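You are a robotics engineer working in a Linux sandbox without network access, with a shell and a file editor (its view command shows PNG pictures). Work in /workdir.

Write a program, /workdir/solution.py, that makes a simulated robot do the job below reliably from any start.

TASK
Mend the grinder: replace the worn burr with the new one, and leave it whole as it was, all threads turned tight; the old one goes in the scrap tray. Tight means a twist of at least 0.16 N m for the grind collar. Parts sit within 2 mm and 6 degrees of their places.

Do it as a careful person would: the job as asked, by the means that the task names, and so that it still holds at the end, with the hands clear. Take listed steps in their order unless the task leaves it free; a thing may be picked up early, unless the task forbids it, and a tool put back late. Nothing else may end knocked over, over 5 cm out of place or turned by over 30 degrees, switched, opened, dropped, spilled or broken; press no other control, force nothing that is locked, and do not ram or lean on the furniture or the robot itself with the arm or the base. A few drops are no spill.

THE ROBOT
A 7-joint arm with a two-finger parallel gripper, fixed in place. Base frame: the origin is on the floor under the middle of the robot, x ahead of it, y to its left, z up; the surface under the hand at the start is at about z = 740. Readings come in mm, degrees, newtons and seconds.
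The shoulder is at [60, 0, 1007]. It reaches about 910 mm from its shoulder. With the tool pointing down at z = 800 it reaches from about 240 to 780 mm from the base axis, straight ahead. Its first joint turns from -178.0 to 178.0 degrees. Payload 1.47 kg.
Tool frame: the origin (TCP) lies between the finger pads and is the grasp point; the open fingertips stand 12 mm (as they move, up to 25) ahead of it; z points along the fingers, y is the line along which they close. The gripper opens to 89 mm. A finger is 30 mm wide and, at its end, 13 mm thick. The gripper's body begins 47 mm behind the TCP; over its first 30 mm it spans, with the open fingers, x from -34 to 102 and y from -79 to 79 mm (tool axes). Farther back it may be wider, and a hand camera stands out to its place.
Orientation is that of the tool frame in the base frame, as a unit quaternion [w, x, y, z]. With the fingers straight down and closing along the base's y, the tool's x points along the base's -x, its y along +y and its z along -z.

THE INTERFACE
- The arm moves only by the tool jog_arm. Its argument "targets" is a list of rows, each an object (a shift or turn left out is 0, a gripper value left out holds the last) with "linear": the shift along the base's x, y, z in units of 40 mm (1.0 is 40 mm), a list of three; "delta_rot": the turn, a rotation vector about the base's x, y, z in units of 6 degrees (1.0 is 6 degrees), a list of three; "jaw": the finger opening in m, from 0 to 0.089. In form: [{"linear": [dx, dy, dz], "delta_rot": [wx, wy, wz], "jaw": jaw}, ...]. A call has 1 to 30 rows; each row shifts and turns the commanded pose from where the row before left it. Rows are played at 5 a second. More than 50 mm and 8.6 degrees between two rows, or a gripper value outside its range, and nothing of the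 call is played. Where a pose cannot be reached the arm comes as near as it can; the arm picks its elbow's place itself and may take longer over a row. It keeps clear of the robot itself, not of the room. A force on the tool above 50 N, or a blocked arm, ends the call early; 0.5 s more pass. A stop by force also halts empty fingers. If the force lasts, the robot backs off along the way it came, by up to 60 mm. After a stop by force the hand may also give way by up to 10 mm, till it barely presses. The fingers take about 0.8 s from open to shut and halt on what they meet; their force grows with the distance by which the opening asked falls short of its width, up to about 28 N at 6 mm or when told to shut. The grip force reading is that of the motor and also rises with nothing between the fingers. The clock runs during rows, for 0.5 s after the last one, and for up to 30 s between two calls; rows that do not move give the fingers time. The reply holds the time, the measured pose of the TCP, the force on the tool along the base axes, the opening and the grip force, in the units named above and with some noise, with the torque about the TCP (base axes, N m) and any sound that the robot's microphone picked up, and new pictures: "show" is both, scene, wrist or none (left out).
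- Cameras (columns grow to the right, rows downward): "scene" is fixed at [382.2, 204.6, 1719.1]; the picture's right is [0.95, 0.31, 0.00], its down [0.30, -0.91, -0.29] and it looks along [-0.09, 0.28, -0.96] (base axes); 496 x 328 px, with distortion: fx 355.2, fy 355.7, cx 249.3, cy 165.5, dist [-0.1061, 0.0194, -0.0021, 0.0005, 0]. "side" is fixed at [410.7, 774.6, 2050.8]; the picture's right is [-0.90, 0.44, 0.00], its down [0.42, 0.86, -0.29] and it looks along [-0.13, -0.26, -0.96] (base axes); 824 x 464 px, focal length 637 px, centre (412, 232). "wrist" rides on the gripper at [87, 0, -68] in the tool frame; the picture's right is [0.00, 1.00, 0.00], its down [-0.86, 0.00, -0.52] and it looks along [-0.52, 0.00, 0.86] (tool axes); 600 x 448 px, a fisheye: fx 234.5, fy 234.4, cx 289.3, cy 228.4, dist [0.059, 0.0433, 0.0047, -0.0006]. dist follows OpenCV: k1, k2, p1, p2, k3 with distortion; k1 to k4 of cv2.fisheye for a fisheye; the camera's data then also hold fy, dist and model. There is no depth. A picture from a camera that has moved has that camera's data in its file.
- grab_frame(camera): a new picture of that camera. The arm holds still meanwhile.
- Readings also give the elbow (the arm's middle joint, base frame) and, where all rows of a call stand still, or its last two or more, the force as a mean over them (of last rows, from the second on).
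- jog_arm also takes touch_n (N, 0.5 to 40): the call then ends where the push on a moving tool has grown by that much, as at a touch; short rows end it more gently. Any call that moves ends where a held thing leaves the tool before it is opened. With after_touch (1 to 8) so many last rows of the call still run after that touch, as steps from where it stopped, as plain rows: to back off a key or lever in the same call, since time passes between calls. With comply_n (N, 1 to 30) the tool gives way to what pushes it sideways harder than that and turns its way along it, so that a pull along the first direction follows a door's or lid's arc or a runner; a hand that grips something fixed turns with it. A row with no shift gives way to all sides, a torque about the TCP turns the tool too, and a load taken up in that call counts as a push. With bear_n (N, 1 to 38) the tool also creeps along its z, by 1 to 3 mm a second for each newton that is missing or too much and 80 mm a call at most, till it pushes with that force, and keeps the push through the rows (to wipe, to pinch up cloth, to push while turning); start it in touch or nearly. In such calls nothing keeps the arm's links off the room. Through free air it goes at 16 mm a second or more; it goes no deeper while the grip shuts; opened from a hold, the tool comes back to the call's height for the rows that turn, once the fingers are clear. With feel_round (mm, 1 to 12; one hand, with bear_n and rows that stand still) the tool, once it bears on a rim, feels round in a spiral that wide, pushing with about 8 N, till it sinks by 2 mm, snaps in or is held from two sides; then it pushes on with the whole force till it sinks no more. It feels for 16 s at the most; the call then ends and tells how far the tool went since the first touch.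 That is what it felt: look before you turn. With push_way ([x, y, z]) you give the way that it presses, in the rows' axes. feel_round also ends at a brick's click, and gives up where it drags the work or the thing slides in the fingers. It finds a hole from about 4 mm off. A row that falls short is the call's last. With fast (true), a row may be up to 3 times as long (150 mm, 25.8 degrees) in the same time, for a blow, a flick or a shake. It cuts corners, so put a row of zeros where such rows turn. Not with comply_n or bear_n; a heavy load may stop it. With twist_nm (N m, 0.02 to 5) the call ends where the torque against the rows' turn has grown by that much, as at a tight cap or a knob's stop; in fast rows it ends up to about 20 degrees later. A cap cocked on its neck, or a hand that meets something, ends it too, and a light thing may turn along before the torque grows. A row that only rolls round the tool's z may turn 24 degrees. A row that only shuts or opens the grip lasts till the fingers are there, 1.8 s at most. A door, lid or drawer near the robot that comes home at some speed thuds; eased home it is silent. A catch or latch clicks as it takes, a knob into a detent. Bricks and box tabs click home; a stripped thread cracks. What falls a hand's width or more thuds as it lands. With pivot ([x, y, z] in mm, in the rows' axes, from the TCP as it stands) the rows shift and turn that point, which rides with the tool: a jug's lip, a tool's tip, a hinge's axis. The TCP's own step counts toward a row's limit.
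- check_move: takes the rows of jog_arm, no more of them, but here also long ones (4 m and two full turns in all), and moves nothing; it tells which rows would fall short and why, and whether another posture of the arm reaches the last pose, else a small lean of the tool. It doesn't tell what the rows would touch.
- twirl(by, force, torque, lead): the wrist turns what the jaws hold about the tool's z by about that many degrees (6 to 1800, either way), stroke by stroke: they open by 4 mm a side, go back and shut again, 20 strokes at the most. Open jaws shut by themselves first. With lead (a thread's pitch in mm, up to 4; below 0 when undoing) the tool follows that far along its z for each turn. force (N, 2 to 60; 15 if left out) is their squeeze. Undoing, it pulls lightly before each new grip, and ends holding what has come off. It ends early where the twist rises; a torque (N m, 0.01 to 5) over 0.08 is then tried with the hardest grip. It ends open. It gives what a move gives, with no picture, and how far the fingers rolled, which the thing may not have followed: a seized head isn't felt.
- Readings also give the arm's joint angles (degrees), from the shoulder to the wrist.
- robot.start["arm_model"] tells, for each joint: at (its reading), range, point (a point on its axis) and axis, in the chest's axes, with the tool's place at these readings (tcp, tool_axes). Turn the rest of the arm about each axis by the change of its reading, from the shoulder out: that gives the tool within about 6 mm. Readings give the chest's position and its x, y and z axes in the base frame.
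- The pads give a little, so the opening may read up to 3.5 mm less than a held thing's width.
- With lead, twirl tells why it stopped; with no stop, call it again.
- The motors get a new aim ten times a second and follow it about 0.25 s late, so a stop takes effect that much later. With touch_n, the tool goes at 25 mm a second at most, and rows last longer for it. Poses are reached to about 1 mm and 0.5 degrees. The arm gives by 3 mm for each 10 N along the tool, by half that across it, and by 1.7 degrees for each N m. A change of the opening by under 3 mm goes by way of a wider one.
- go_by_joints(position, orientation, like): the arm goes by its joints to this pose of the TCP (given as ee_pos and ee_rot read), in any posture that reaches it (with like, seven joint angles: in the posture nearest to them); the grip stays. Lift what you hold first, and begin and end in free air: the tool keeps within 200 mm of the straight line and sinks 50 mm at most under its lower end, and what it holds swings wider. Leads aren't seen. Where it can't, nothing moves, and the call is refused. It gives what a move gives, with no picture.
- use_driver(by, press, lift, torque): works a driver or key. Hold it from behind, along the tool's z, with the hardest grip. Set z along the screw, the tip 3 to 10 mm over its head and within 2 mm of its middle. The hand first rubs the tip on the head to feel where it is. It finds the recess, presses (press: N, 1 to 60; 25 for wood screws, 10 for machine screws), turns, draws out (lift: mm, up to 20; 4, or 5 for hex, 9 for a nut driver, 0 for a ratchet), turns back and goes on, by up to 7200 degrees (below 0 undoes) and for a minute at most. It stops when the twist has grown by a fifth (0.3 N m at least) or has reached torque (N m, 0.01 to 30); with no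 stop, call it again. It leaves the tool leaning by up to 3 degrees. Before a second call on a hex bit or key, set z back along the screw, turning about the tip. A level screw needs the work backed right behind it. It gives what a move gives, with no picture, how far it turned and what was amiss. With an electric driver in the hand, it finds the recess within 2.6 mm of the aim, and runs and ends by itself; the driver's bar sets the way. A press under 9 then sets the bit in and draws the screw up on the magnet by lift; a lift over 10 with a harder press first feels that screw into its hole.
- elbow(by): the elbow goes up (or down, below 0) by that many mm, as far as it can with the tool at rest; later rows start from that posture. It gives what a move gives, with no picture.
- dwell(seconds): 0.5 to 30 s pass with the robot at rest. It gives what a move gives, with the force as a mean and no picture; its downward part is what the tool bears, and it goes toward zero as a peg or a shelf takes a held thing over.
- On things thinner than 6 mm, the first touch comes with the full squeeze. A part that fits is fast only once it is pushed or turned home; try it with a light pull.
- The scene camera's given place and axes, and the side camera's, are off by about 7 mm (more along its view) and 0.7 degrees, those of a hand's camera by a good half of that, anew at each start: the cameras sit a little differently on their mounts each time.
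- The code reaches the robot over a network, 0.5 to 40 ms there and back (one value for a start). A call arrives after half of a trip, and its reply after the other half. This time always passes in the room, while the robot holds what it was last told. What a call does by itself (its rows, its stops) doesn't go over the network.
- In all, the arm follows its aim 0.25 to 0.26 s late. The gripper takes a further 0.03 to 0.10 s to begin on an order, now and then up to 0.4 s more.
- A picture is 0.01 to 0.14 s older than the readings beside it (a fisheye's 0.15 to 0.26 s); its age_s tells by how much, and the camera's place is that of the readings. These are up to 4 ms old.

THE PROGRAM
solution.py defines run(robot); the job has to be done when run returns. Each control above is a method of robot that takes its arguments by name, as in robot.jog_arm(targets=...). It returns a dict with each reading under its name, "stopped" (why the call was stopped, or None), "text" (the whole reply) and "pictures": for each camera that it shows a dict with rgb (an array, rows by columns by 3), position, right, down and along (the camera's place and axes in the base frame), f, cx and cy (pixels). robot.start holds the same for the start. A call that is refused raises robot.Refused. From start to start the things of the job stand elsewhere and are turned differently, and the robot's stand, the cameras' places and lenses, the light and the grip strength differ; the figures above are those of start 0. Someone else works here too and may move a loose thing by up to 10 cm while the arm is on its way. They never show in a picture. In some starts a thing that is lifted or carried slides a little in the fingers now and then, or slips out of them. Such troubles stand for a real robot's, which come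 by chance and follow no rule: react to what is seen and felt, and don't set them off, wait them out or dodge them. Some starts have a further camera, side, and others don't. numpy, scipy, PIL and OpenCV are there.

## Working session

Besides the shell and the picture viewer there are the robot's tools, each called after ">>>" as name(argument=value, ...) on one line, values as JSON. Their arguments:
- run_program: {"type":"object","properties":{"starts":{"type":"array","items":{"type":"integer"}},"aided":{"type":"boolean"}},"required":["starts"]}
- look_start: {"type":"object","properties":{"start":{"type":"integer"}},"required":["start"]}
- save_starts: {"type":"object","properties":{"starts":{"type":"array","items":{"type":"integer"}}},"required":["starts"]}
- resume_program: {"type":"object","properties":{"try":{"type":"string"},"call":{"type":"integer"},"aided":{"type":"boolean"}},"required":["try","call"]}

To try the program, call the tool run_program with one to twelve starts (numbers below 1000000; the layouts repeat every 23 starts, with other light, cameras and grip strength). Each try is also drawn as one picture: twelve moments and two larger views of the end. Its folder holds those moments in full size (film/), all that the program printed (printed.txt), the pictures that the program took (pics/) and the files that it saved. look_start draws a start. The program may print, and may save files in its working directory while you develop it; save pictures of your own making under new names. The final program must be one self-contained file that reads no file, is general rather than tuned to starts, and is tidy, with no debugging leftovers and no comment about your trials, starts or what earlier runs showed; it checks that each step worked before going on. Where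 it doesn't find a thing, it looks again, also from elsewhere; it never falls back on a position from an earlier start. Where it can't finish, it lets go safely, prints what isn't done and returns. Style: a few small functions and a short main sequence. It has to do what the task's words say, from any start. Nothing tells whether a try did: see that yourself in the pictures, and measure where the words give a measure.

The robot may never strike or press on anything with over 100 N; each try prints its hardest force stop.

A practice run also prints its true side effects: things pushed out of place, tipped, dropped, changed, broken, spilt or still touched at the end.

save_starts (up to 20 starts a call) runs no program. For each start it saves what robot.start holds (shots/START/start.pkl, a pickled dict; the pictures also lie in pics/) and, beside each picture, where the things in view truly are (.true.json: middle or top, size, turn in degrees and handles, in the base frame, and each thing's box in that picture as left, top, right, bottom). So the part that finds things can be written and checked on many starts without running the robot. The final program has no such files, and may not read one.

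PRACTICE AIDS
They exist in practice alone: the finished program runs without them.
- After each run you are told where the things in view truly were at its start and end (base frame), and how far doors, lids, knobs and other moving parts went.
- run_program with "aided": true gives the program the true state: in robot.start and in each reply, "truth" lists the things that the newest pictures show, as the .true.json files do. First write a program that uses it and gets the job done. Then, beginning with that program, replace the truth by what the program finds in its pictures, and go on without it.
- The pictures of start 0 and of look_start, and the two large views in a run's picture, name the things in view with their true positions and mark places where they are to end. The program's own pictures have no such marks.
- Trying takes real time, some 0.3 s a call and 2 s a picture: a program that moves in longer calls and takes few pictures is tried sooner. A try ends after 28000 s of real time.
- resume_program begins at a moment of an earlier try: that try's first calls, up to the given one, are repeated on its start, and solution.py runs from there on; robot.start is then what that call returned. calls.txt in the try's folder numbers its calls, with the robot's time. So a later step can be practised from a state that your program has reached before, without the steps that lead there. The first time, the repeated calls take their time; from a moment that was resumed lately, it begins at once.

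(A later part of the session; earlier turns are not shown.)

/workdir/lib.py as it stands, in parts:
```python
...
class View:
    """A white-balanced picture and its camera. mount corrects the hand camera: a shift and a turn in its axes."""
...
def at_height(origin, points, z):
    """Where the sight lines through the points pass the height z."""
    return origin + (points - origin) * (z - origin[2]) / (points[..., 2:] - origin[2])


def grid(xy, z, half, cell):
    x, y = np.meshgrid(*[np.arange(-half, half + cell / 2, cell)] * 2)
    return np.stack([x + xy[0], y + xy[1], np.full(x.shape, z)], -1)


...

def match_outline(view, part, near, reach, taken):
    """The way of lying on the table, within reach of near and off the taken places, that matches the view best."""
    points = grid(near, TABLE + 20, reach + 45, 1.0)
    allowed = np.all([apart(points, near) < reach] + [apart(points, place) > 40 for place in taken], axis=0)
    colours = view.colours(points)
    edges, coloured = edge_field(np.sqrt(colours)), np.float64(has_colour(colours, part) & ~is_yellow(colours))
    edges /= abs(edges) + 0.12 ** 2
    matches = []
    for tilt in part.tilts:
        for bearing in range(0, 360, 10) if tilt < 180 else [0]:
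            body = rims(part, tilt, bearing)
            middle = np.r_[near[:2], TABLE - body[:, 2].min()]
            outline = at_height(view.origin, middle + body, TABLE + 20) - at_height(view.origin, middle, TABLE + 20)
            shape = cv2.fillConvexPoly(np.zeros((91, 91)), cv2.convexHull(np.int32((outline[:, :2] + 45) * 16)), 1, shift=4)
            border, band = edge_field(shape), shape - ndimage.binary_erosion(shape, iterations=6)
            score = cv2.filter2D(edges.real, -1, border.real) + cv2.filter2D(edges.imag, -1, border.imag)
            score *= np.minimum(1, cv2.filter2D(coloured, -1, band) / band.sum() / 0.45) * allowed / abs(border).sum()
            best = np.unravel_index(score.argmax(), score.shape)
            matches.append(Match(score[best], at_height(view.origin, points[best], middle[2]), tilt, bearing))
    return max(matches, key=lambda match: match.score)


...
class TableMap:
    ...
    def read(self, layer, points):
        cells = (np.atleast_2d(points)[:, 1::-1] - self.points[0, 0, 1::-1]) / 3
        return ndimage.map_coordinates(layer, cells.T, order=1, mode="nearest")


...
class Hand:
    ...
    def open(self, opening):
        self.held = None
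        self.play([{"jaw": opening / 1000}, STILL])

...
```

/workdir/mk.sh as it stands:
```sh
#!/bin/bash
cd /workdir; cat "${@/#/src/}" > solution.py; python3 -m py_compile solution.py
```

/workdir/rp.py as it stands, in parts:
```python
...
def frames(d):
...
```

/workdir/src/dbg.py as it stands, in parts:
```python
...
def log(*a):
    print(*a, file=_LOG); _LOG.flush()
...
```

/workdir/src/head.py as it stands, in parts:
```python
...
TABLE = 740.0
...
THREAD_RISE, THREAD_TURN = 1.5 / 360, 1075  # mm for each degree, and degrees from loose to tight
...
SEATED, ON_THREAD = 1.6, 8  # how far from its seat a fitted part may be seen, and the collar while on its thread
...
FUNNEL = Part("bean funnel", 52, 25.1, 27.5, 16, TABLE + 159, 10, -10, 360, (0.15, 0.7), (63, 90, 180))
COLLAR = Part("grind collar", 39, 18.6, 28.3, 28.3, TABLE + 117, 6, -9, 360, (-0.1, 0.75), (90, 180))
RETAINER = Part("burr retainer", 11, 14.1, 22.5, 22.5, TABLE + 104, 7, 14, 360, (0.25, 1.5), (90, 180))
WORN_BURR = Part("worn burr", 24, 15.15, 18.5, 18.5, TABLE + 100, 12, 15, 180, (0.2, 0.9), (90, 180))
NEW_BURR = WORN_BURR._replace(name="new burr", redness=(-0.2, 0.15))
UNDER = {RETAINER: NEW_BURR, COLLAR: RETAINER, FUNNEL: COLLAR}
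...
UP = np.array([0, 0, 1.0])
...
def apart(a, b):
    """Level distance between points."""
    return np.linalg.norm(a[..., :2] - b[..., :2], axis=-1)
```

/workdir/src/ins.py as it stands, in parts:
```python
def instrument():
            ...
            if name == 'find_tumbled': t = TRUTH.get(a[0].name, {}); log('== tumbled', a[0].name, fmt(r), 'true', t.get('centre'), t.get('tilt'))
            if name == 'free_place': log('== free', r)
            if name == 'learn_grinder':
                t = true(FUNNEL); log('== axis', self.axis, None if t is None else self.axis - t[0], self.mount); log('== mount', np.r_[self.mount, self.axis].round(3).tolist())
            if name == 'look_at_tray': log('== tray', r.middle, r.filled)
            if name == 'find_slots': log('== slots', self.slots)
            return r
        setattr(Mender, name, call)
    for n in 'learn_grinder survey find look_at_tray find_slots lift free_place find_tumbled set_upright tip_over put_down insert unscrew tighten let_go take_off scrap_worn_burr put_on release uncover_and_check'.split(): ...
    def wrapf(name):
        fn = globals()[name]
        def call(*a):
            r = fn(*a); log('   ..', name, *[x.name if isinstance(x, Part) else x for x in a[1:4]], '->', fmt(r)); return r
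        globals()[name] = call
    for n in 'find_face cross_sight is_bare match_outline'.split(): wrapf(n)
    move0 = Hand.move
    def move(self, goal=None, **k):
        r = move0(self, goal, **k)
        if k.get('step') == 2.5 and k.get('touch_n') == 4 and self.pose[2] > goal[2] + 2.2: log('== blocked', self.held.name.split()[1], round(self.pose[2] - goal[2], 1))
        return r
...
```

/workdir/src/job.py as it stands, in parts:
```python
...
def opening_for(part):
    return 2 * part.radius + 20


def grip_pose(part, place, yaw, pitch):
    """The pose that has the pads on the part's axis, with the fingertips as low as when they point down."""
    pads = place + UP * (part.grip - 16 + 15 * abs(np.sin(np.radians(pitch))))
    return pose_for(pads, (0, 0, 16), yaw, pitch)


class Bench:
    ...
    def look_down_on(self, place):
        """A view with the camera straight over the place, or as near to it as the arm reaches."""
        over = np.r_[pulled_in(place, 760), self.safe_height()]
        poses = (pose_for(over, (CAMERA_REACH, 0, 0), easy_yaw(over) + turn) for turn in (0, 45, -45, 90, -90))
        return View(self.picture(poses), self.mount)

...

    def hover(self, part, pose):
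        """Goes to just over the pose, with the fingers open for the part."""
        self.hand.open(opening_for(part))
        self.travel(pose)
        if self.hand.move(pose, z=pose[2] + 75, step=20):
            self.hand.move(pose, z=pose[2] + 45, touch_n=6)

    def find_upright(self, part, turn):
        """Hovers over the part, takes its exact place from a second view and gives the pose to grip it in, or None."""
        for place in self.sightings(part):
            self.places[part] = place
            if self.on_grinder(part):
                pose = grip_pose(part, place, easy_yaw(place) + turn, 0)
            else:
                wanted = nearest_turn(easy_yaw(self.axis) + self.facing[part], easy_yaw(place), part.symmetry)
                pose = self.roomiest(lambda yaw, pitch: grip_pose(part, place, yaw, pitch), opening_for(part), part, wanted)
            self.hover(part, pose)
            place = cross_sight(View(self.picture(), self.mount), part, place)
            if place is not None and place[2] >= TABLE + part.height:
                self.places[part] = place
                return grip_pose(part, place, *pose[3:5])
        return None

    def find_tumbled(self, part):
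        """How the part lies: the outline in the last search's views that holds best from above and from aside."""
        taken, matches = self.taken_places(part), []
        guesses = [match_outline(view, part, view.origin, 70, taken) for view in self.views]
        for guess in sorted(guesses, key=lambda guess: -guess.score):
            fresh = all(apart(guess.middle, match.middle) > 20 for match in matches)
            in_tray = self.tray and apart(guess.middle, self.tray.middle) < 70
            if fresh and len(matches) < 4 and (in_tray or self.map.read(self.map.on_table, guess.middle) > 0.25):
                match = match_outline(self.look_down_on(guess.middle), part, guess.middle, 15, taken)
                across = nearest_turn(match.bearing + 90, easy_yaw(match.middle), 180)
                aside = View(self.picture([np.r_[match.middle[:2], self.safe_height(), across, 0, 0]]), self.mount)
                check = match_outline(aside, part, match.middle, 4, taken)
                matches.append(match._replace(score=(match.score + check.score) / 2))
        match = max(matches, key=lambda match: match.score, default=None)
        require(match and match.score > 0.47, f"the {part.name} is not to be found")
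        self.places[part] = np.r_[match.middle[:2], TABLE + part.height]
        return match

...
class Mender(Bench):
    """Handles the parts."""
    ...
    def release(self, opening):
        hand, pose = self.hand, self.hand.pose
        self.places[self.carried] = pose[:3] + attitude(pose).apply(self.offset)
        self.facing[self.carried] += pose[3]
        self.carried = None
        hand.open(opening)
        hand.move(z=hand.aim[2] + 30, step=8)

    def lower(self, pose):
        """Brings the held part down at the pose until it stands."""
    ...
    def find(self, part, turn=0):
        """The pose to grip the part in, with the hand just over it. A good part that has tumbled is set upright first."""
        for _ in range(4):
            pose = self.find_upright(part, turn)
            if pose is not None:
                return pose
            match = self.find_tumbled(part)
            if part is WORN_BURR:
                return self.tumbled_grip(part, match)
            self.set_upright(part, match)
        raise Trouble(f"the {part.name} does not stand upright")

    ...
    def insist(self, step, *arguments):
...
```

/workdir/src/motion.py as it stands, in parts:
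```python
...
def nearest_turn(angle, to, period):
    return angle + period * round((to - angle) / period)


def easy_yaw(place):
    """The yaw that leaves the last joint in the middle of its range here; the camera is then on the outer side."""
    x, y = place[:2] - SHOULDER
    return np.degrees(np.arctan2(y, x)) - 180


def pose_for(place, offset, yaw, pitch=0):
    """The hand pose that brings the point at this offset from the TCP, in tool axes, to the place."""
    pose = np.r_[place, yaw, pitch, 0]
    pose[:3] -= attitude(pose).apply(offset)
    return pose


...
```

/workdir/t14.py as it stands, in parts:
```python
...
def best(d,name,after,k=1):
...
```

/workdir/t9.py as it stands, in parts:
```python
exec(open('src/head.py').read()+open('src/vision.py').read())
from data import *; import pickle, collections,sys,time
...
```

View /workdir/v/cocked.png

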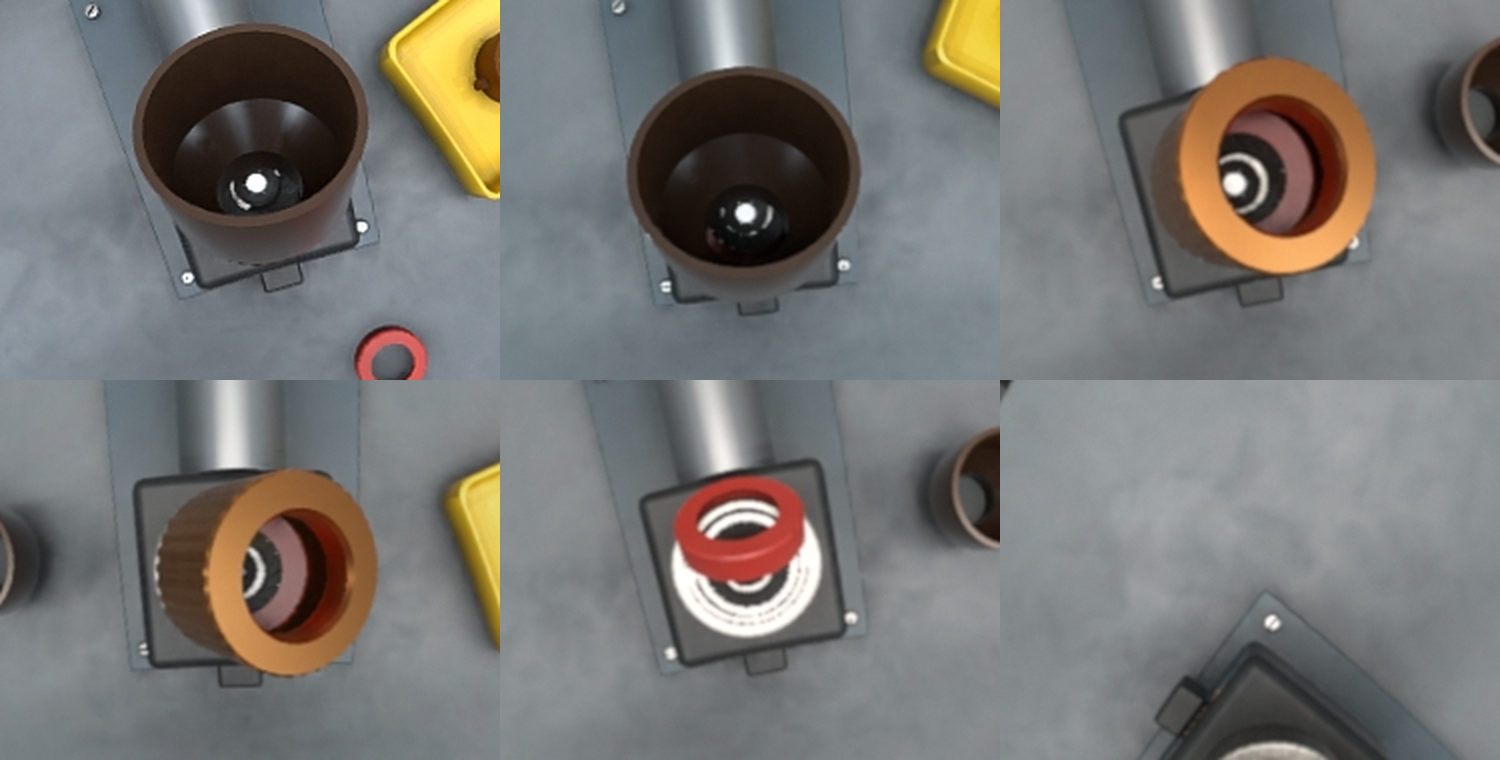

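```bash
cd /workdir; python3 - <<'E'
p='src/vision.py'; s=open(p).read()
def rep(a,b):
    global s
    assert s.count(a)==1,(a,s.count(a))
    s=s.replace(a,b)
rep('''def match_outline(view, part, near, reach, taken):
    """The way of lying on the table, within reach of near and off the taken places, that matches the view best."""
    points = grid(near, TABLE + 20, reach + 45, 1.0)''','''def match_outline(view, part, near, reach, taken=(), floor=TABLE):
    """The way of lying on the floor height, within reach of near and off the taken places, that matches the view best."""
    points = grid(near, floor + 20, reach + 45, 1.0)''')
rep("middle = np.r_[near[:2], TABLE - body[:, 2].min()]","middle = np.r_[near[:2], floor - body[:, 2].min()]")
rep("at_height(view.origin, middle + body, TABLE + 20) - at_height(view.origin, middle, TABLE + 20)","at_height(view.origin, middle + body, floor + 20) - at_height(view.origin, middle, floor + 20)")
open(p,'w').write(s)
E
cat src/head.py src/vision.py src/motion.py src/job.py > lib.py
cat > t32.py <<'E'
from lib import *
import rp, glob, re, sys
from multiprocessing import Pool
np.set_printoptions(suppress=True,precision=1)
P={p.name:p for p in (FUNNEL,COLLAR,RETAINER,WORN_BURR,NEW_BURR)}
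def job(d):
    try: F,mount,axis=rp.frames(d)
    except Exception: return []
    if axis is None: return []
    out=[]; seen=set()
    for n in F:
        try: c=F[n]
        except Exception: break
        v=View(c,mount)
        if apart(v.origin,axis)>15 or v.origin[2]>1060: continue
        tr=c['truth']
        on=[k for k,t in tr.items() if k in P and apart(np.array(t['centre'],float),axis)<25 and t['centre'][2]>815]
        cock=[k for k in on if tr[k]['tilt']>8]
        if cock: parts=[P[k] for k in cock]
        elif 'bean funnel' in on: continue
        elif 'grind collar' in on: parts=[FUNNEL]
        elif 'burr retainer' in on: parts=[COLLAR]
        elif on: parts=[RETAINER]
        else: parts=[NEW_BURR,WORN_BURR]
        for p in parts:
            key=(p.name,bool(cock),tr[p.name]['tilt']//4 if cock else 0)
            if key in seen: continue
            seen.add(key)
            m=match_outline(v,p._replace(tilts=(15,25,35,45)),axis,25,(),p.seat-p.height)
            out.append((bool(cock),p.name,d[5:],n,round(m.score,2),m.middle-np.r_[axis[:2],0],m.tilt,m.bearing,(np.array(tr[p.name]['centre'])-np.r_[axis[:2],0],tr[p.name]['tilt']) if cock else ''))
    return out
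if __name__=='__main__':
    R=sum(Pool(4).map(job,sorted(glob.glob('runs/03[2-9]_*'))),[])
    for r in sorted(R,key=lambda r:(r[0],r[1],-r[4])): print(*r)
E
time python3 t32.py
```

```text
False bean funnel 034_start35 111 0.27 [  3.2   2.7 876.7] 45 50 
False bean funnel 033_start90 106 0.25 [  3.5   5.  876.7] 45 70 
False bean funnel 034_start41 161 0.24 [  5.3  -2.2 876.7] 45 20 
False bean funnel 032_start92 111 0.23 [  1.7 -19.4 876.7] 45 60 
False bean funnel 034_start23 121 0.22 [  0.6 -19.5 876.7] 45 60 
False bean funnel 035_start23 120 0.2 [ 11.4 -14.5 877.5] 35 180 
False bean funnel 034_start30 146 0.19 [ 11.1 -13.4 876.7] 45 90 
False bean funnel 034_start34 110 0.18 [ -8.4 -19.4 877.3] 25 10 
False bean funnel 033_start96 106 0.17 [  0.8  -6.6 876.7] 45 300 
False bean funnel 034_start28 113 0.17 [ -0.7  -4.5 876.7] 45 240 
False bean funnel 034_start27 104 0.16 [ -0.3  -6.8 876.7] 45 290 
False bean funnel 035_start27 110 0.16 [ -7.2 -20.3 877.5] 35 110 
False bean funnel 035_start34 108 0.16 [ 13.4 -12.2 876.7] 45 190 
False bean funnel 032_start109 109 0.15 [ -1.8  -4.8 876.7] 45 240 
False bean funnel 034_start38 113 0.15 [-15.6  -9.3 877.5] 35 340 
False bean funnel 035_start38 118 0.15 [  4.2 -18.3 877.5] 35 70 
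False bean funnel 033_start109 110 0.14 [  0.8  -4.9 876.7] 45 280 
False bean funnel 034_start31 145 0.1 [ 15.2   3.2 877.5] 35 20 
False bean funnel 034_start45 107 0.1 [ 14.6   3.4 876.7] 45 10 
False bean funnel 034_start25 110 0.09 [  0.7  15.7 876.7] 45 80 
False bean funnel 034_start39 176 0.09 [  2.9  15.  876.7] 45 80 
False burr retainer 034_start39 289 0.6 [  5.   -4.  852.8] 45 240 
False burr retainer 034_start25 223 0.58 [ -5.   -5.  852.8] 45 300 
False burr retainer 033_start96 213 0.56 [ -6.   -6.  852.8] 45 140 
False burr retainer 034_start23 268 0.56 [ -6.   -5.  852.8] 45 120 
False burr retainer 034_start41 276 0.56 [  4.   -9.  852.8] 45 20 
False burr retainer 035_start23 235 0.56 [  4.   -6.  852.8] 45 40 
False burr retainer 035_start34 224 0.56 [  6.   -6.  852.8] 45 40 
False burr retainer 032_start109 211 0.55 [ -6.   -5.  852.8] 45 130 
False burr retainer 033_start90 212 0.54 [  6.    6.  852.8] 45 320 
False burr retainer 034_start35 223 0.54 [ -6.   -6.  852.8] 45 310 
False burr retainer 034_start38 215 0.54 [ -4.    7.  852.8] 45 70 
False burr retainer 034_start45 209 0.54 [  4.4  -6.2 844.1] 15 60 
False burr retainer 033_start109 233 0.53 [ -5.   -5.  852.8] 45 130 
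False burr retainer 034_start28 214 0.53 [  6.   -6.  852.8] 45 250 
False burr retainer 034_start30 254 0.53 [  6.    4.  852.8] 45 290 
False burr retainer 035_start27 218 0.53 [ -5.3  -6.3 844.1] 15 320 
False burr retainer 035_start38 218 0.53 [  5.   -5.  852.8] 45 50 
False burr retainer 032_start92 217 0.52 [  6.   -6.  852.8] 45 50 
False burr retainer 034_start34 227 0.52 [ -4.4  -6.2 844.1] 15 120 
False burr retainer 034_start27 211 0.51 [  3.5  -6.2 844.1] 15 60 
False burr retainer 034_start31 255 0.51 [  4.4  -6.2 844.1] 15 60 
False grind collar 034_start30 214 0.54 [ -0.   -8.9 847.6] 25 270 
False grind collar 034_start41 232 0.53 [ 10.4  -1.  844.2] 15 230 
False grind collar 034_start39 243 0.52 [  1.1  -7.9 847.6] 25 280 
False grind collar 032_start109 172 0.5 [ -0.  -11.9 850.2] 35 270 
False grind collar 034_start28 176 0.5 [  3.  -10.  847.6] 25 280 
False grind collar 034_start23 222 0.49 [ -0.2 -11.3 847.6] 25 260 
False grind collar 033_start109 194 0.48 [  1.9  -3.  844.2] 15 210 
False grind collar 034_start31 214 0.48 [ -0.1 -11.3 847.6] 25 260 
False grind collar 034_start35 180 0.48 [ -2.1 -12.7 850.2] 35 260 
False grind collar 035_start38 179 0.48 [ -1.1  14.9 851.8] 45 90 
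False grind collar 032_start92 177 0.47 [ 16.    1.6 851.8] 45 10 
False grind collar 034_start25 173 0.47 [ -1.2  -9.  847.6] 25 260 
False grind collar 034_start38 174 0.47 [ -1.1  15.1 851.8] 45 90 
False grind collar 034_start45 166 0.47 [ -1.  -13.8 850.2] 35 260 
False grind collar 035_start23 189 0.47 [ 13.6   0.3 851.8] 45 10 
False grind collar 033_start96 170 0.46 [-10.5  -7.7 844.2] 15 100 
False grind collar 034_start34 182 0.46 [ -0.1  14.5 851.8] 45 90 
False grind collar 033_start90 174 0.45 [  1.   15.6 851.8] 45 90 
False grind collar 035_start34 180 0.45 [ -1.   14.7 851.8] 45 90 
False grind collar 034_start27 168 0.44 [-12.5  -9.8 844.2] 15 110 
False grind collar 035_start27 177 0.42 [-10.6  -8.7 844.2] 15 120 
False new burr 034_start31 286 0.82 [ -3.   -0.  836.4] 35 170 
False new burr 035_start27 254 0.82 [ -3.   -0.  836.4] 35 170 
False new burr 032_start92 249 0.81 [  3.   -0.  836.4] 35 10 
False new burr 033_start90 249 0.81 [  2.    6.  836.4] 35 320 
False new burr 034_start27 245 0.81 [  2.   -0.  836.4] 35 10 
False new burr 034_start41 312 0.81 [ -6.2  -3.  832.4] 15 70 
False new burr 034_start28 245 0.8 [  7.1  -2.1 832.4] 15 100 
False new burr 034_start34 259 0.8 [  2.   -6.  836.4] 35 40 
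False new burr 034_start35 254 0.8 [ -3.   -1.  836.4] 35 190 
False new burr 034_start45 240 0.8 [ -3.   -1.  836.4] 35 200 
False new burr 035_start34 260 0.8 [ -7.3  -3.  832.4] 15 50 
False new burr 032_start109 242 0.79 [ -3.   -0.  836.4] 35 170 
False new burr 033_start109 269 0.79 [ -3.   -1.  836.4] 35 200 
False new burr 033_start96 252 0.79 [  3.   -0.  836.4] 35 10 
False new burr 034_start25 257 0.79 [ -3.    3.  837.6] 45 140 
False new burr 034_start30 286 0.79 [ -2.    5.  836.4] 35 230 
False new burr 034_start38 251 0.79 [ -2.   -5.  836.4] 35 140 
False new burr 034_start39 328 0.79 [ -3.    0.  836.4] 35 190 
False new burr 035_start23 275 0.79 [ -2.   -7.  834.7] 25 150 
False new burr 035_start38 250 0.79 [  6.3  -2.  832.4] 15 130 
False new burr 034_start23 307 0.78 [ -2.    2.  836.4] 35 140 
False worn burr 034_start41 312 0.03 [  4.  -16.8 837.6] 45 320 
False worn burr 032_start109 242 0.0 [ -3.9   1.  837.6] 45 340 
False worn burr 032_start92 249 0.0 [  7.   -3.  836.4] 35 0 
False worn burr 033_start109 269 0.0 [ -3.   -3.  836.4] 35 200 
False worn burr 033_start90 249 0.0 [ -1.1   7.1 832.4] 15 250 
False worn burr 033_start96 252 0.0 [ -7.    3.  836.4] 35 170 
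False worn burr 034_start23 307 0.0 [ -4.1   2.2 832.4] 15 90 
False worn burr 034_start25 257 0.0 [ -0.   -4.  836.4] 35 250 
False worn burr 034_start27 245 0.0 [ -7.    1.  834.7] 25 190 
False worn burr 034_start28 245 0.0 [  7.   -1.  837.6] 45 80 
False worn burr 034_start30 286 0.0 [  5.2   3.  832.4] 15 50 
False worn burr 034_start31 286 0.0 [ -4.2   3.2 832.4] 15 250 
False worn burr 034_start34 259 0.0 [ -7.1  -3.  834.7] 25 80 
False worn burr 034_start35 254 0.0 [  4.9   0.  837.6] 45 10 
False worn burr 034_start38 251 0.0 [ -7.1  -1.  832.4] 15 50 
False worn burr 034_start39 328 -0.0 [-72.3 -72.4 832.4] 15 0 
False worn burr 034_start45 240 0.0 [ -1.   -6.  837.6] 45 150 
False worn burr 035_start23 275 0.0 [  4.2   3.2 832.4] 15 60 
False worn burr 035_start27 254 0.0 [ -7.2  -0.9 832.4] 15 40 
False worn burr 035_start34 260 0.0 [  5.   -0.  836.4] 35 30 
False worn burr 035_start38 250 0.0 [ -3.    5.1 834.7] 25 350 
True bean funnel 035_start34 716 0.91 [  7.5  14.8 877.5] 35 210 (array([  0.7,   2.9, 879. ]), 23)
True bean funnel 035_start23 573 0.88 [  7.3  14.9 876.7] 45 210 (array([  0.9,   3. , 879. ]), 25)
True burr retainer 034_start27 382 0.79 [  2.    5.  852.8] 45 220 (array([ -0.,  13., 836.]), 46)
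True grind collar 034_start27 599 0.89 [  4.6  -7.8 847.6] 25 190 (array([  1.,  -3., 856.]), 20)
True grind collar 035_start27 377 0.88 [  8.6   0.6 847.6] 25 0 (array([  8.1,  -0.1, 848. ]), 21)
True grind collar 035_start38 365 0.88 [ 10.7  -2.  847.6] 25 350 (array([ 10.9,  -1.9, 850. ]), 29)
True grind collar 035_start38 876 0.88 [ 10.   -2.8 847.6] 25 340 (array([  9.9,  -2.9, 849. ]), 27)
real	4m39.652s
user	8m19.709s
sys	0m23.800s
```

```bash
cd /workdir; python3 - <<'E'
p='src/job.py'; s=open(p).read()
def rep(a,b):
    global s
    assert s.count(a)==1,(a,s.count(a))
    s=s.replace(a,b)
rep('''    def hover(self, part, pose):
        """Goes to just over the pose, with the fingers open for the part."""
        self.hand.open(opening_for(part))
''','''    def hover(self, pose, opening):
        """Goes to just over the pose, with the fingers that far open."""
        self.hand.open(opening)
''')
s=s.replace("self.hover(part, pose)","self.hover(pose, opening_for(part))")
rep('''    def find_tumbled(self, part):''','''    def find_askew(self, part):
        """Hovers over the part if it hangs askew on the one under it, and gives the pose to grip it in, or None."""
        view, leaning = self.look_down_on(self.axis), part._replace(tilts=(15, 25, 35, 45))
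        match = match_outline(view, leaning, self.axis, 25, floor=part.seat - part.height)
        if match.score < 0.7:
            return None
        place = np.r_[match.middle[:2], part.seat]
        self.places[part] = place + UP * ON_THREAD
        pose = grip_pose(part, place, nearest_turn(match.bearing, easy_yaw(place), 180), 0)
        self.hover(pose, 89)
        return pose

    def find_tumbled(self, part):''')
rep('''            pose = self.find_upright(part, turn)
            if pose is not None:''','''            pose = self.find_upright(part, turn)
            if pose is None and part in UNDER:
                pose = self.find_askew(part)
            if pose is not None:''')
open(p,'w').write(s)
E
cat > src/x6.py <<'E'

def run(robot):
    np.set_printoptions(suppress=True, precision=1)
    m = Mender(robot); h = m.hand
    m.insist(m.find_grinder); m.insist(m.find, NEW_BURR)
    for p in (FUNNEL, COLLAR, RETAINER): m.insist(m.take_off, p)
    m.insist(m.scrap_worn_burr); m.insist(m.find_slots)
    rng = np.random.default_rng(int(abs(m.mount[0]) * 1000))
    insert = m.insert; once = {COLLAR: (5, 9, 21), FUNNEL: (4, 8, 10), RETAINER: (6, 12, 7)}
    def bad_insert():
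        part = m.carried
        if part not in once: return insert()
        lo, hi, up = once.pop(part); a = rng.uniform(0, 6.28); d = rng.uniform(lo, hi) * np.array([np.cos(a), np.sin(a)])
        log('== HARNESS bad insert', part.name, d); print('bad', part.name, d)
        yaw = np.clip(nearest_turn((THREAD_TURN if part is COLLAR else 0) - m.facing[part], easy_yaw(m.axis), 360), easy_yaw(m.axis) - 150, easy_yaw(m.axis) + 150)
        m.lower(pose_for(np.r_[m.axis[:2] + d, part.seat + up], m.offset, yaw, m.pitch)); m.release(opening_for(part))
    m.insert = bad_insert
    for p in (NEW_BURR, RETAINER, COLLAR, FUNNEL): m.insist(m.put_on, p)
    h.move(z=1000); print('done', m.twist)
E
sed -i "s/release uncover_and_check/release uncover_and_check find_askew/" src/ins.py
./mk.sh head.py vision.py motion.py job.py x6.py ins.py dbg.py
```

```text
(no output)
```

>>> run_program(starts=[23,27,34,38,41,30], aided=true)

```text
start 23: the program ran to its end; ended at 479 s after 478 calls; force stops 0; side effects: none; picture: runs/036_start23/film.png
truly, at the start (base frame, mm): new burr middle [371.0, 433.0, 752.0], turned -114.0 degrees; bean funnel middle [220.0, 530.0, 873.0], turned 0.0 degrees; grind collar middle [220.0, 530.0, 837.0], turned 0.0 degrees; worn burr middle [220.0, 530.0, 828.0], turned 0.0 degrees; scrap tray top [375.0, 561.0, 744.0], turned 26.0 degrees; valve coil middle [-372.0, 418.0, 758.0], turned 20.0 degrees
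truly, at the end (base frame, mm): new burr middle [221.0, 530.0, 828.0], turned -180.0 degrees; burr retainer middle [85.0, 633.0, 745.0], turned 40.0 degrees; bean funnel middle [76.0, 567.0, 766.0], turned 0.0 degrees; grind collar middle [274.0, 403.0, 759.0], turned 161.0 degrees; worn burr middle [375.0, 561.0, 756.0], turned 18.0 degrees; scrap tray top [375.0, 561.0, 744.0], turned 26.0 degrees; scrap tray middle [375.0, 561.0, 754.0], turned 26.0 degrees; grinder leaflet middle [257.0, 782.0, 873.0], turned 2.0 degrees
bad burr retainer [-8.1  7.8]
CRASH call
    r = fn(self, *a, **k)
  File "solution.py", line 822, in find
    pose = self.find_askew(part)
  File "solution.py", line 1008, in call
    r = fn(self, *a, **k)
  File "solution.py", line 642, in find_askew
    match = match_outline(view, leaning, self.axis, 25, floor=part.seat - part.height)
TypeError: instrument.<locals>.wrapf.<locals>.call() got an unexpected keyword argument 'floor'

start 27: the program ran to its end; ended at 415 s after 402 calls; force stops 0; side effects: none; picture: runs/036_start27/film.png
truly, at the start (base frame, mm): new burr middle [79.0, 500.0, 752.0], turned 54.0 degrees; bean funnel middle [170.0, 530.0, 873.0], turned 0.0 degrees; grind collar middle [170.0, 530.0, 837.0], turned 0.0 degrees; worn burr middle [170.0, 530.0, 828.0], turned 0.0 degrees; scrap tray top [438.0, 511.0, 744.0], turned -142.0 degrees
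truly, at the end (base frame, mm): new burr middle [170.0, 530.0, 828.0], turned 1.0 degrees; burr retainer middle [155.0, 531.0, 836.0], turned 5.0 degrees; bean funnel middle [297.0, 549.0, 766.0], turned -60.0 degrees; grind collar middle [43.0, 603.0, 759.0], turned 12.0 degrees; worn burr middle [438.0, 510.0, 756.0], turned 20.0 degrees; scrap tray top [438.0, 511.0, 744.0], turned -142.0 degrees; scrap tray middle [438.0, 511.0, 754.0], turned -142.0 degrees; grinder leaflet middle [105.0, 857.0, 873.0], turned -9.0 degrees
bad burr retainer [-7.9 -0.7]
CRASH call
    r = fn(self, *a, **k)
  File "solution.py", line 822, in find
    pose = self.find_askew(part)
  File "solution.py", line 1008, in call
    r = fn(self, *a, **k)
  File "solution.py", line 642, in find_askew
    match = match_outline(view, leaning, self.axis, 25, floor=part.seat - part.height)
TypeError: instrument.<locals>.wrapf.<locals>.call() got an unexpected keyword argument 'floor'

start 34: the program ran to its end; ended at 903 s after 897 calls; force stops 0; side effects: none; picture: runs/036_start34/film.png
truly, at the start (base frame, mm): new burr middle [225.0, 383.0, 752.0], turned 51.0 degrees; bean funnel middle [120.0, 480.0, 873.0], turned 0.0 degrees; grind collar middle [120.0, 480.0, 837.0], turned 0.0 degrees; worn burr middle [120.0, 480.0, 828.0], turned 0.0 degrees; scrap tray top [295.0, 570.0, 744.0], turned 156.0 degrees
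truly, at the end (base frame, mm): new burr middle [120.0, 480.0, 828.0], turned 0.0 degrees; burr retainer middle [44.0, 463.0, 749.0], turned -106.0 degrees; bean funnel middle [-10.0, 480.0, 766.0], turned 72.0 degrees; grind collar middle [-24.0, 588.0, 759.0], turned 41.0 degrees; worn burr middle [297.0, 570.0, 756.0], turned -15.0 degrees; scrap tray top [295.0, 570.0, 744.0], turned 156.0 degrees; scrap tray middle [295.0, 570.0, 754.0], turned 156.0 degrees; grinder leaflet middle [207.0, 808.0, 873.0], turned -3.0 degrees
bad burr retainer [-8.6 -5.1]
Trying again, as the hand's way is blocked or out of reach.
Trying again, as the hand's way is blocked or out of reach.
Trying again, as the hand's way is blocked or out of reach.
Trying again, as the hand's way is blocked or out of reach.
CRASH call
    r = fn(self, *a, **k)
  File "solution.py", line 822, in find
    pose = self.find_askew(part)
  File "solution.py", line 1008, in call
    r = fn(self, *a, **k)
  File "solution.py", line 642, in find_askew
    match = match_outline(view, leaning, self.axis, 25, floor=part.seat - part.height)
TypeError: instrument.<locals>.wrapf.<locals>.call() got an unexpected keyword argument 'floor'

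start 38: the program ran to its end; ended at 549 s after 533 calls; force stops 0; side effects: none; picture: runs/036_start38/film.png
truly, at the start (base frame, mm): new burr middle [401.0, 575.0, 752.0], turned -135.0 degrees; burr retainer middle [70.0, 530.0, 838.0], turned 0.0 degrees; bean funnel middle [70.0, 530.0, 873.0], turned 0.0 degrees; grind collar middle [70.0, 530.0, 837.0], turned 0.0 degrees; worn burr middle [70.0, 530.0, 828.0], turned 0.0 degrees; scrap tray top [249.0, 558.0, 744.0], turned 28.0 degrees
truly, at the end (base frame, mm): new burr middle [70.0, 531.0, 828.0], turned -179.0 degrees; burr retainer middle [71.0, 531.0, 838.0], turned 142.0 degrees; bean funnel middle [-56.0, 546.0, 766.0], turned 61.0 degrees; grind collar middle [54.0, 411.0, 759.0], turned -34.0 degrees; worn burr middle [249.0, 557.0, 756.0], turned -3.0 degrees; scrap tray top [249.0, 558.0, 744.0], turned 28.0 degrees; scrap tray middle [249.0, 558.0, 754.0], turned 28.0 degrees
bad burr retainer [-3.1  7.7]
Trying again, as the burr retainer does not sit right.
bad grind collar [-0.5 -8.4]
CRASH call
    r = fn(self, *a, **k)
  File "solution.py", line 822, in find
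    pose = self.find_askew(part)
  File "solution.py", line 1008, in call
    r = fn(self, *a, **k)
  File "solution.py", line 642, in find_askew
    match = match_outline(view, leaning, self.axis, 25, floor=part.seat - part.height)
TypeError: instrument.<locals>.wrapf.<locals>.call() got an unexpected keyword argument 'floor'

start 41: the program ran to its end; ended at 456 s after 511 calls; force stops 0; side effects: none; picture: runs/036_start41/film.png
truly, at the start (base frame, mm): new burr middle [396.0, 640.0, 752.0], turned -17.0 degrees; bean funnel middle [220.0, 580.0, 873.0], turned 0.0 degrees; grind collar middle [220.0, 580.0, 837.0], turned 0.0 degrees; worn burr middle [220.0, 580.0, 828.0], turned 0.0 degrees; scrap tray top [250.0, 462.0, 744.0], turned -83.0 degrees
truly, at the end (base frame, mm): new burr middle [220.0, 580.0, 828.0], turned 0.0 degrees; burr retainer middle [205.0, 573.0, 836.0], turned -7.0 degrees; bean funnel middle [94.0, 599.0, 766.0], turned 75.0 degrees; grind collar middle [365.0, 527.0, 759.0], turned 27.0 degrees; worn burr middle [249.0, 462.0, 756.0], turned -67.0 degrees; scrap tray top [250.0, 462.0, 744.0], turned -83.0 degrees; scrap tray middle [250.0, 462.0, 754.0], turned -83.0 degrees; grinder leaflet middle [334.0, 882.0, 873.0], turned 17.0 degrees
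Trying again, as the new burr slipped out of the fingers.
bad burr retainer [-8.6 -5. ]
CRASH call
    r = fn(self, *a, **k)
  File "solution.py", line 822, in find
    pose = self.find_askew(part)
  File "solution.py", line 1008, in call
    r = fn(self, *a, **k)
  File "solution.py", line 642, in find_askew
    match = match_outline(view, leaning, self.axis, 25, floor=part.seat - part.height)
TypeError: instrument.<locals>.wrapf.<locals>.call() got an unexpected keyword argument 'floor'

start 30: the program ran to its end; ended at 448 s after 436 calls; force stops 0; side effects: none; picture: runs/036_start30/film.png
truly, at the start (base frame, mm): new burr middle [553.0, 450.0, 752.0], turned 13.0 degrees; bean funnel middle [270.0, 430.0, 873.0], turned 0.0 degrees; grind collar middle [270.0, 430.0, 837.0], turned 0.0 degrees; worn burr middle [270.0, 430.0, 828.0], turned 0.0 degrees; scrap tray top [446.0, 313.0, 744.0], turned -65.0 degrees; scrap tray middle [446.0, 313.0, 754.0], turned -65.0 degrees; grinder leaflet middle [183.0, 745.0, 873.0], turned -11.0 degrees
truly, at the end (base frame, mm): new burr middle [270.0, 431.0, 828.0], turned 0.0 degrees; burr retainer middle [257.0, 423.0, 836.0], turned -12.0 degrees; bean funnel middle [395.0, 466.0, 766.0], turned -15.0 degrees; grind collar middle [144.0, 467.0, 759.0], turned 27.0 degrees; worn burr middle [447.0, 312.0, 756.0], turned -25.0 degrees; scrap tray top [446.0, 313.0, 744.0], turned -65.0 degrees; scrap tray middle [446.0, 313.0, 754.0], turned -65.0 degrees; grinder leaflet middle [183.0, 745.0, 873.0], turned -11.0 degrees
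bad burr retainer [-6.5 -6.2]
CRASH call
    r = fn(self, *a, **k)
  File "solution.py", line 822, in find
    pose = self.find_askew(part)
  File "solution.py", line 1008, in call
    r = fn(self, *a, **k)
  File "solution.py", line 642, in find_askew
    match = match_outline(view, leaning, self.axis, 25, floor=part.seat - part.height)
TypeError: instrument.<locals>.wrapf.<locals>.call() got an unexpected keyword argument 'floor'
```

```bash
cd /workdir; sed -i 's/        def call(\*a):/        def call(*a, **k):/; s/r = fn(\*a); log/r = fn(*a, **k); log/' src/ins.py; python3 rep.py 036 | cut -c1-300; d=runs/036_start34; n=$(grep -n "way is blocked" $d/log.txt | head -1 | cut -d: -f1); sed -n "$((n-22)),$((n+10))p" $d/log.txt | cut -c1-250; grep "^== found burr ret\|^== tumbled" runs/036_start{23,34,38}/log.txt | cut -c1-230
```

```text
036_start23 calls 478 ax[0.2 0.  0. ] sv354 sv462 CRASH | TypeError: instrument.<locals>
036_start27 calls 402 ax[0. 0. 0.] sv326 sv386 CRASH | TypeError: instrument.<locals>
036_start30 calls 436 ax[0.1 0.  0. ] sv344 sv420 CRASH | TypeError: instrument.<locals>
036_start34 calls 897 ax[0.2 0.1 0. ] nocross@328 sv328 nocross@356 nocross@372 nocross@388 
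     !!419 find burr retainer : hand's way is blocked or out of reach nocross@438 sv438 nocross@462 nocross@478 nocross@494 nocross@510 
     !!525 find burr retainer : hand's way is blocked or out of reach nocross@544 sv544 nocross@568 nocross@584 nocross@600 
     !!619 find burr retainer : hand's way is blocked or out of reach nocross@638 sv638 nocross@666 nocross@682 nocross@698 
     !!725 find burr retainer : hand's way is blocked or out of reach nocross@744 sv744 nocross@772 nocross@788 nocross@808 nocross@860 nocross@880 sv880 CRASH | TypeError: instrument.<locals>
036_start38 calls 533 ax[ 0.2 -0.2  0. ] 
     !!333 put_on burr retainer : burr retainer does not sit right nocross@440 sv445 sv517 CRASH | TypeError: instrument.<locals>
036_start41 calls 511 ax[ 0.2 -0.   0. ] 
     !!333 insert  : new burr slipped out of fingers reach@337 sv435 sv495 CRASH | TypeError: instrument.<locals>
#402 check_move n=2 
#403 jog_arm n=3  t=428.1 p=[245.2, 534.6, 889.1] a=[-109.0, -0.3, -0.0] j7=1.3 F=[0.1, -0.7, -0.2] T=[-0.02, 0.01, -0.02] w=65.0 
#404 jog_arm n=2  t=429.1 p=[245.4, 534.2, 889.1] a=[-109.0, -0.3, -0.0] j7=1.3 F=[-0.02, 0.02, 0.01] T=[0.0, -0.02, 0.0] w=65.0 
#405 grab_frame n=0 {'camera': 'wrist'}
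   .. find_face burr retainer [273.2 615.1 751. ] 130 -> None
#406 check_move n=2 
#407 jog_arm n=3  t=430.4 p=[287.5, 458.7, 892.0] a=[-116.5, -0.1, 0.1] j7=0.6 F=[-0.4, -0.3, 0.3] T=[0.03, 0.01, 0.01] w=65.0 
#408 jog_arm n=2  t=431.4 p=[287.9, 458.9, 892.4] a=[-116.5, 0.0, 0.2] j7=0.7 F=[-0.06, -0.23, -0.24] T=[-0.01, -0.03, -0.04] w=65.0 
#409 grab_frame n=0 {'camera': 'wrist'}
   .. find_face burr retainer [327.2 534.1 751. ] 130 -> None
#410 check_move n=2 
#411 jog_arm n=2  t=432.5 p=[309.5, 503.4, 891.9] a=[-116.5, -0.1, 0.2] j7=0.9 F=[0.7, 0.4, 0.5] T=[0.01, -0.01, -0.02] w=65.0 
#412 jog_arm n=2  t=433.5 p=[309.4, 503.2, 891.6] a=[-116.5, 0.0, 0.2] j7=0.9 F=[-0.04, 0.05, 0.04] T=[0.04, 0.02, 0.02] w=65.0 
#413 grab_frame n=0 {'camera': 'wrist'}
   .. find_face burr retainer [348.2 582.1 751. ] 130 -> None
#414 check_move n=2 
#415 jog_arm n=5  t=435.4 p=[284.8, 632.2, 893.2] a=[-109.6, -0.1, 0.1] j7=1.2 F=[-0.9, 0.0, 0.4] T=[-0.01, 0.02, 0.0] w=65.0 
#416 jog_arm n=2  t=436.3 p=[284.8, 632.1, 893.0] a=[-109.6, -0.1, 0.1] j7=1.3 F=[0.24, -0.09, -0.15] T=[0.01, -0.03, 0.0] w=65.0 
#417 grab_frame n=0 {'camera': 'wrist'}
   .. find_face burr retainer [315.2 717.1 751. ] 130 -> None
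#418 check_move n=3 
#419 jog_arm n=18  t=441.2 p=[-176.5, 415.4, 893.0] a=[-59.5, -0.0, 0.4] j7=7.4 F=[-0.4, -0.9, 0.7] T=[0.07, -0.04, 0.03] w=65.0 stopped in row 18: the arm was blocked (arm near the robot's
!! TROUBLE in find burr retainer : the hand's way is blocked or out of reach
>> let_go  
#420 jog_arm n=2  t=442.3 p=[-173.9, 416.8, 892.8] a=[-59.9, -0.2, 0.4] j7=7.5 F=[-0.12, -0.03, -0.12] T=[0.0, 0.04, 0.01] w=76.6 
#421 jog_arm n=1 {'touch_n': 15} t=443.1 p=[-174.0, 416.8, 892.8] a=[-59.9, -0.2, 0.4] j7=7.5 F=[-0.25, 0.11, -0.14] T=[0.03, -0.01, -0.03] w=76.6 
#422 jog_arm n=1  t=443.9 p=[-174.4, 416.7, 892.8] a=[-59.7, -0.1, -0.1] j7=6.9 F=[-0.6, 0.5, 0.2] T=[0.04, -0.01, 0.03] w=76.6 
>> put_on burr retainer 
>> uncover_and_check burr retainer 
>> take_off burr retainer 
>> free_place burr retainer 
#423 check_move n=3 
#424 check_move n=2 
runs/036_start23/log.txt:== found burr retainer [220.1 529.9 844. ] err (array([ 0.1, -0.1,  0. ]), 'yaw', 0.0, 'tilt', 0, 'call', 199) facing 0.0 pose [-106.8    0. ]
runs/036_start23/log.txt:== found burr retainer [ 94.2 459.6 751. ] err (array([0.2, 0.6, 0. ]), 'yaw', 0.0, 'tilt', 0, 'call', 232) facing 0.0 pose [-106.8    0. ]
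runs/036_start23/log.txt:== found burr retainer [ 94.5 459.3 751. ] err (array([0.5, 0.3, 0. ]), 'yaw', 0.0, 'tilt', 0, 'call', 337) facing 0.0 pose [-106.8    0. ]
runs/036_start34/log.txt:== found burr retainer [120.4 480.  844. ] err (array([0.4, 0. , 0. ]), 'yaw', 0.0, 'tilt', 0, 'call', 182) facing 0.0 pose [-97.2   0. ]
runs/036_start34/log.txt:== found burr retainer [318. 407. 751.] err (array([-0.,  0.,  0.]), 'yaw', -15.0, 'tilt', 0, 'call', 206) facing -14.6 pose [-111.8    0. ]
runs/036_start34/log.txt:== found burr retainer [318.1 407.  751. ] err (array([0.1, 0. , 0. ]), 'yaw', -15.0, 'tilt', 0, 'call', 296) facing -14.6 pose [-111.8    0. ]
runs/036_start38/log.txt:== found burr retainer [ 70.3 529.6 844. ] err (array([ 0.3, -0.4,  0. ]), 'yaw', 0.0, 'tilt', 0, 'call', 192) facing 0.0 pose [-91.1   0. ]
runs/036_start38/log.txt:== found burr retainer [-145.5  493.3  751. ] err (array([ 0.5, -0.7,  0. ]), 'yaw', 90.0, 'tilt', 0, 'call', 220) facing 89.8 pose [-1.3  0. ]
runs/036_start38/log.txt:== found burr retainer [-145.6  493.5  751. ] err (array([ 0.4, -0.5,  0. ]), 'yaw', 90.0, 'tilt', 0, 'call', 306) facing 89.8 pose [-1.3  0. ]
runs/036_start38/log.txt:== found burr retainer [-52.1 596.9 751. ] err (array([-0.1, -0.1,  0. ]), 'yaw', 141.0, 'tilt', 0, 'call', 333) facing -0.0 pose [-91.2  -8. ]
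runs/036_start38/log.txt:== found burr retainer [-52.2 596.9 751. ] err (array([-0.2, -0.1,  0. ]), 'yaw', 141.0, 'tilt', 0, 'call', 352) facing -0.0 pose [-91.2  -8. ]
runs/036_start38/log.txt:== found burr retainer [-52.1 596.7 751. ] err (array([-0.1, -0.3,  0. ]), 'yaw', 141.0, 'tilt', 0, 'call', 374) facing -0.0 pose [-91.2  -8. ]
runs/036_start38/log.txt:== found burr retainer [ 70.  530.7 844. ] err (array([-0. , -0.3,  0. ]), 'yaw', 140.0, 'tilt', 0, 'call', 403) facing -0.1 pose [-91.1   0. ]
```

```bash
cd /workdir; d=runs/036_start34; grep -n "blocked" $d/calls.txt | cut -c1-400 | head -5; grep -n "arm was blocked" runs/*/log.txt | cut -c1-220; grep -A4 "arm was blocked" $d/log.txt | grep '|' | head; grep -n "^#418\|^#419" -A3 $d/log.txt | cut -c1-400; sed -n '/^#328 /,/^#392 /p' $d/log.txt | grep "\.\. " | cut -c1-150; tail -1 $d/truth.jsonl | python3 -c "
import json,sys
for t in json.loads(sys.stdin.read())['truth']: print(t['name'],t.get('centre'),t.get('tilt'))"
```

```text
runs/034_start35/log.txt:453:#352 jog_arm n=3  t=380.1 p=[6.9, 463.3, 881.2] a=[-77.8, -0.5, 0.1] j7=-18.5 F=[0.5, 0.1, 0.3] T=[0.03, -0.01, 0.0] w=75.9 stopped in row 3: the arm was blocked (arm near the robot's 
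runs/034_start35/log.txt:459:#355 jog_arm n=22 {'touch_n': 6} t=381.8 p=[6.6, 463.4, 881.6] a=[-77.8, -0.5, 0.1] j7=-18.4 F=[0.7, 0.0, 0.5] T=[-0.05, 0.02, -0.01] w=75.9 stopped in row 1: the arm was blocked (arm near th
runs/036_start34/log.txt:535:#419 jog_arm n=18  t=441.2 p=[-176.5, 415.4, 893.0] a=[-59.5, -0.0, 0.4] j7=7.4 F=[-0.4, -0.9, 0.7] T=[0.07, -0.04, 0.03] w=65.0 stopped in row 18: the arm was blocked (arm near the robot's
runs/036_start34/log.txt:667:#525 jog_arm n=17  t=545.9 p=[-179.5, 415.8, 891.3] a=[-60.3, 0.0, 0.3] j7=6.6 F=[-0.9, 0.1, 0.8] T=[0.0, -0.02, 0.01] w=64.7 stopped in row 17: the arm was blocked (arm near the robot's
runs/036_start34/log.txt:785:#619 jog_arm n=17  t=638.3 p=[-165.6, 425.4, 893.0] a=[-62.4, 0.1, -0.1] j7=4.5 F=[-0.3, 0.1, 0.7] T=[0.08, -0.08, -0.05] w=65.1 stopped in row 17: the arm was blocked (arm near the robot's
runs/036_start34/log.txt:918:#725 jog_arm n=17  t=736.2 p=[-136.2, 407.4, 892.2] a=[-64.9, -0.1, 0.2] j7=3.2 F=[-0.8, 0.0, 0.8] T=[-0.02, -0.03, 0.02] w=64.7 stopped in row 16: the arm was blocked (arm near the robot's
534:#418 check_move n=3 
535:#419 jog_arm n=18  t=441.2 p=[-176.5, 415.4, 893.0] a=[-59.5, -0.0, 0.4] j7=7.4 F=[-0.4, -0.9, 0.7] T=[0.07, -0.04, 0.03] w=65.0 stopped in row 18: the arm was blocked (arm near the robot's
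536-!! TROUBLE in find burr retainer : the hand's way is blocked or out of reach
537->> let_go  
538-#420 jog_arm n=2  t=442.3 p=[-173.9, 416.8, 892.8] a=[-59.9, -0.2, 0.4] j7=7.5 F=[-0.12, -0.03, -0.12] T=[0.0, 0.04, 0.01] w=76.6 
   .. cross_sight burr retainer [ 44.8 462.8 751. ] -> None
   .. find_face burr retainer [ 90.2 516.1 751. ] 130 -> [ 44.5 462.3 744.4]
   .. find_face burr retainer [ 44.5 462.3 751. ] 12 -> [ 44.9 462.5 750.3]
   .. cross_sight burr retainer [ 44.9 462.5 751. ] -> None
   .. find_face burr retainer [144.2 513.1 751. ] 130 -> [ 42.5 461.6 740.2]
   .. find_face burr retainer [ 42.5 461.6 751. ] 12 -> [ 44.6 462.8 750.3]
   .. cross_sight burr retainer [ 44.6 462.8 751. ] -> None
   .. find_face burr retainer [ 57.2 462.1 751. ] 130 -> [ 44.8 462.7 748.9]
   .. find_face burr retainer [ 44.8 462.7 751. ] 12 -> [ 44.7 462.5 749.3]
   .. cross_sight burr retainer [ 44.7 462.4 751. ] -> None
new burr [120.0, 480.0, 828.0] 0
burr retainer [44.0, 463.0, 749.0] 172
bean funnel [-10.0, 480.0, 766.0] 0
grind collar [-24.0, 588.0, 759.0] 0
worn burr [297.0, 570.0, 756.0] 0
scrap tray None None
scrap tray [295.0, 570.0, 754.0] 0
grinder leaflet [207.0, 808.0, 873.0] 0
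```

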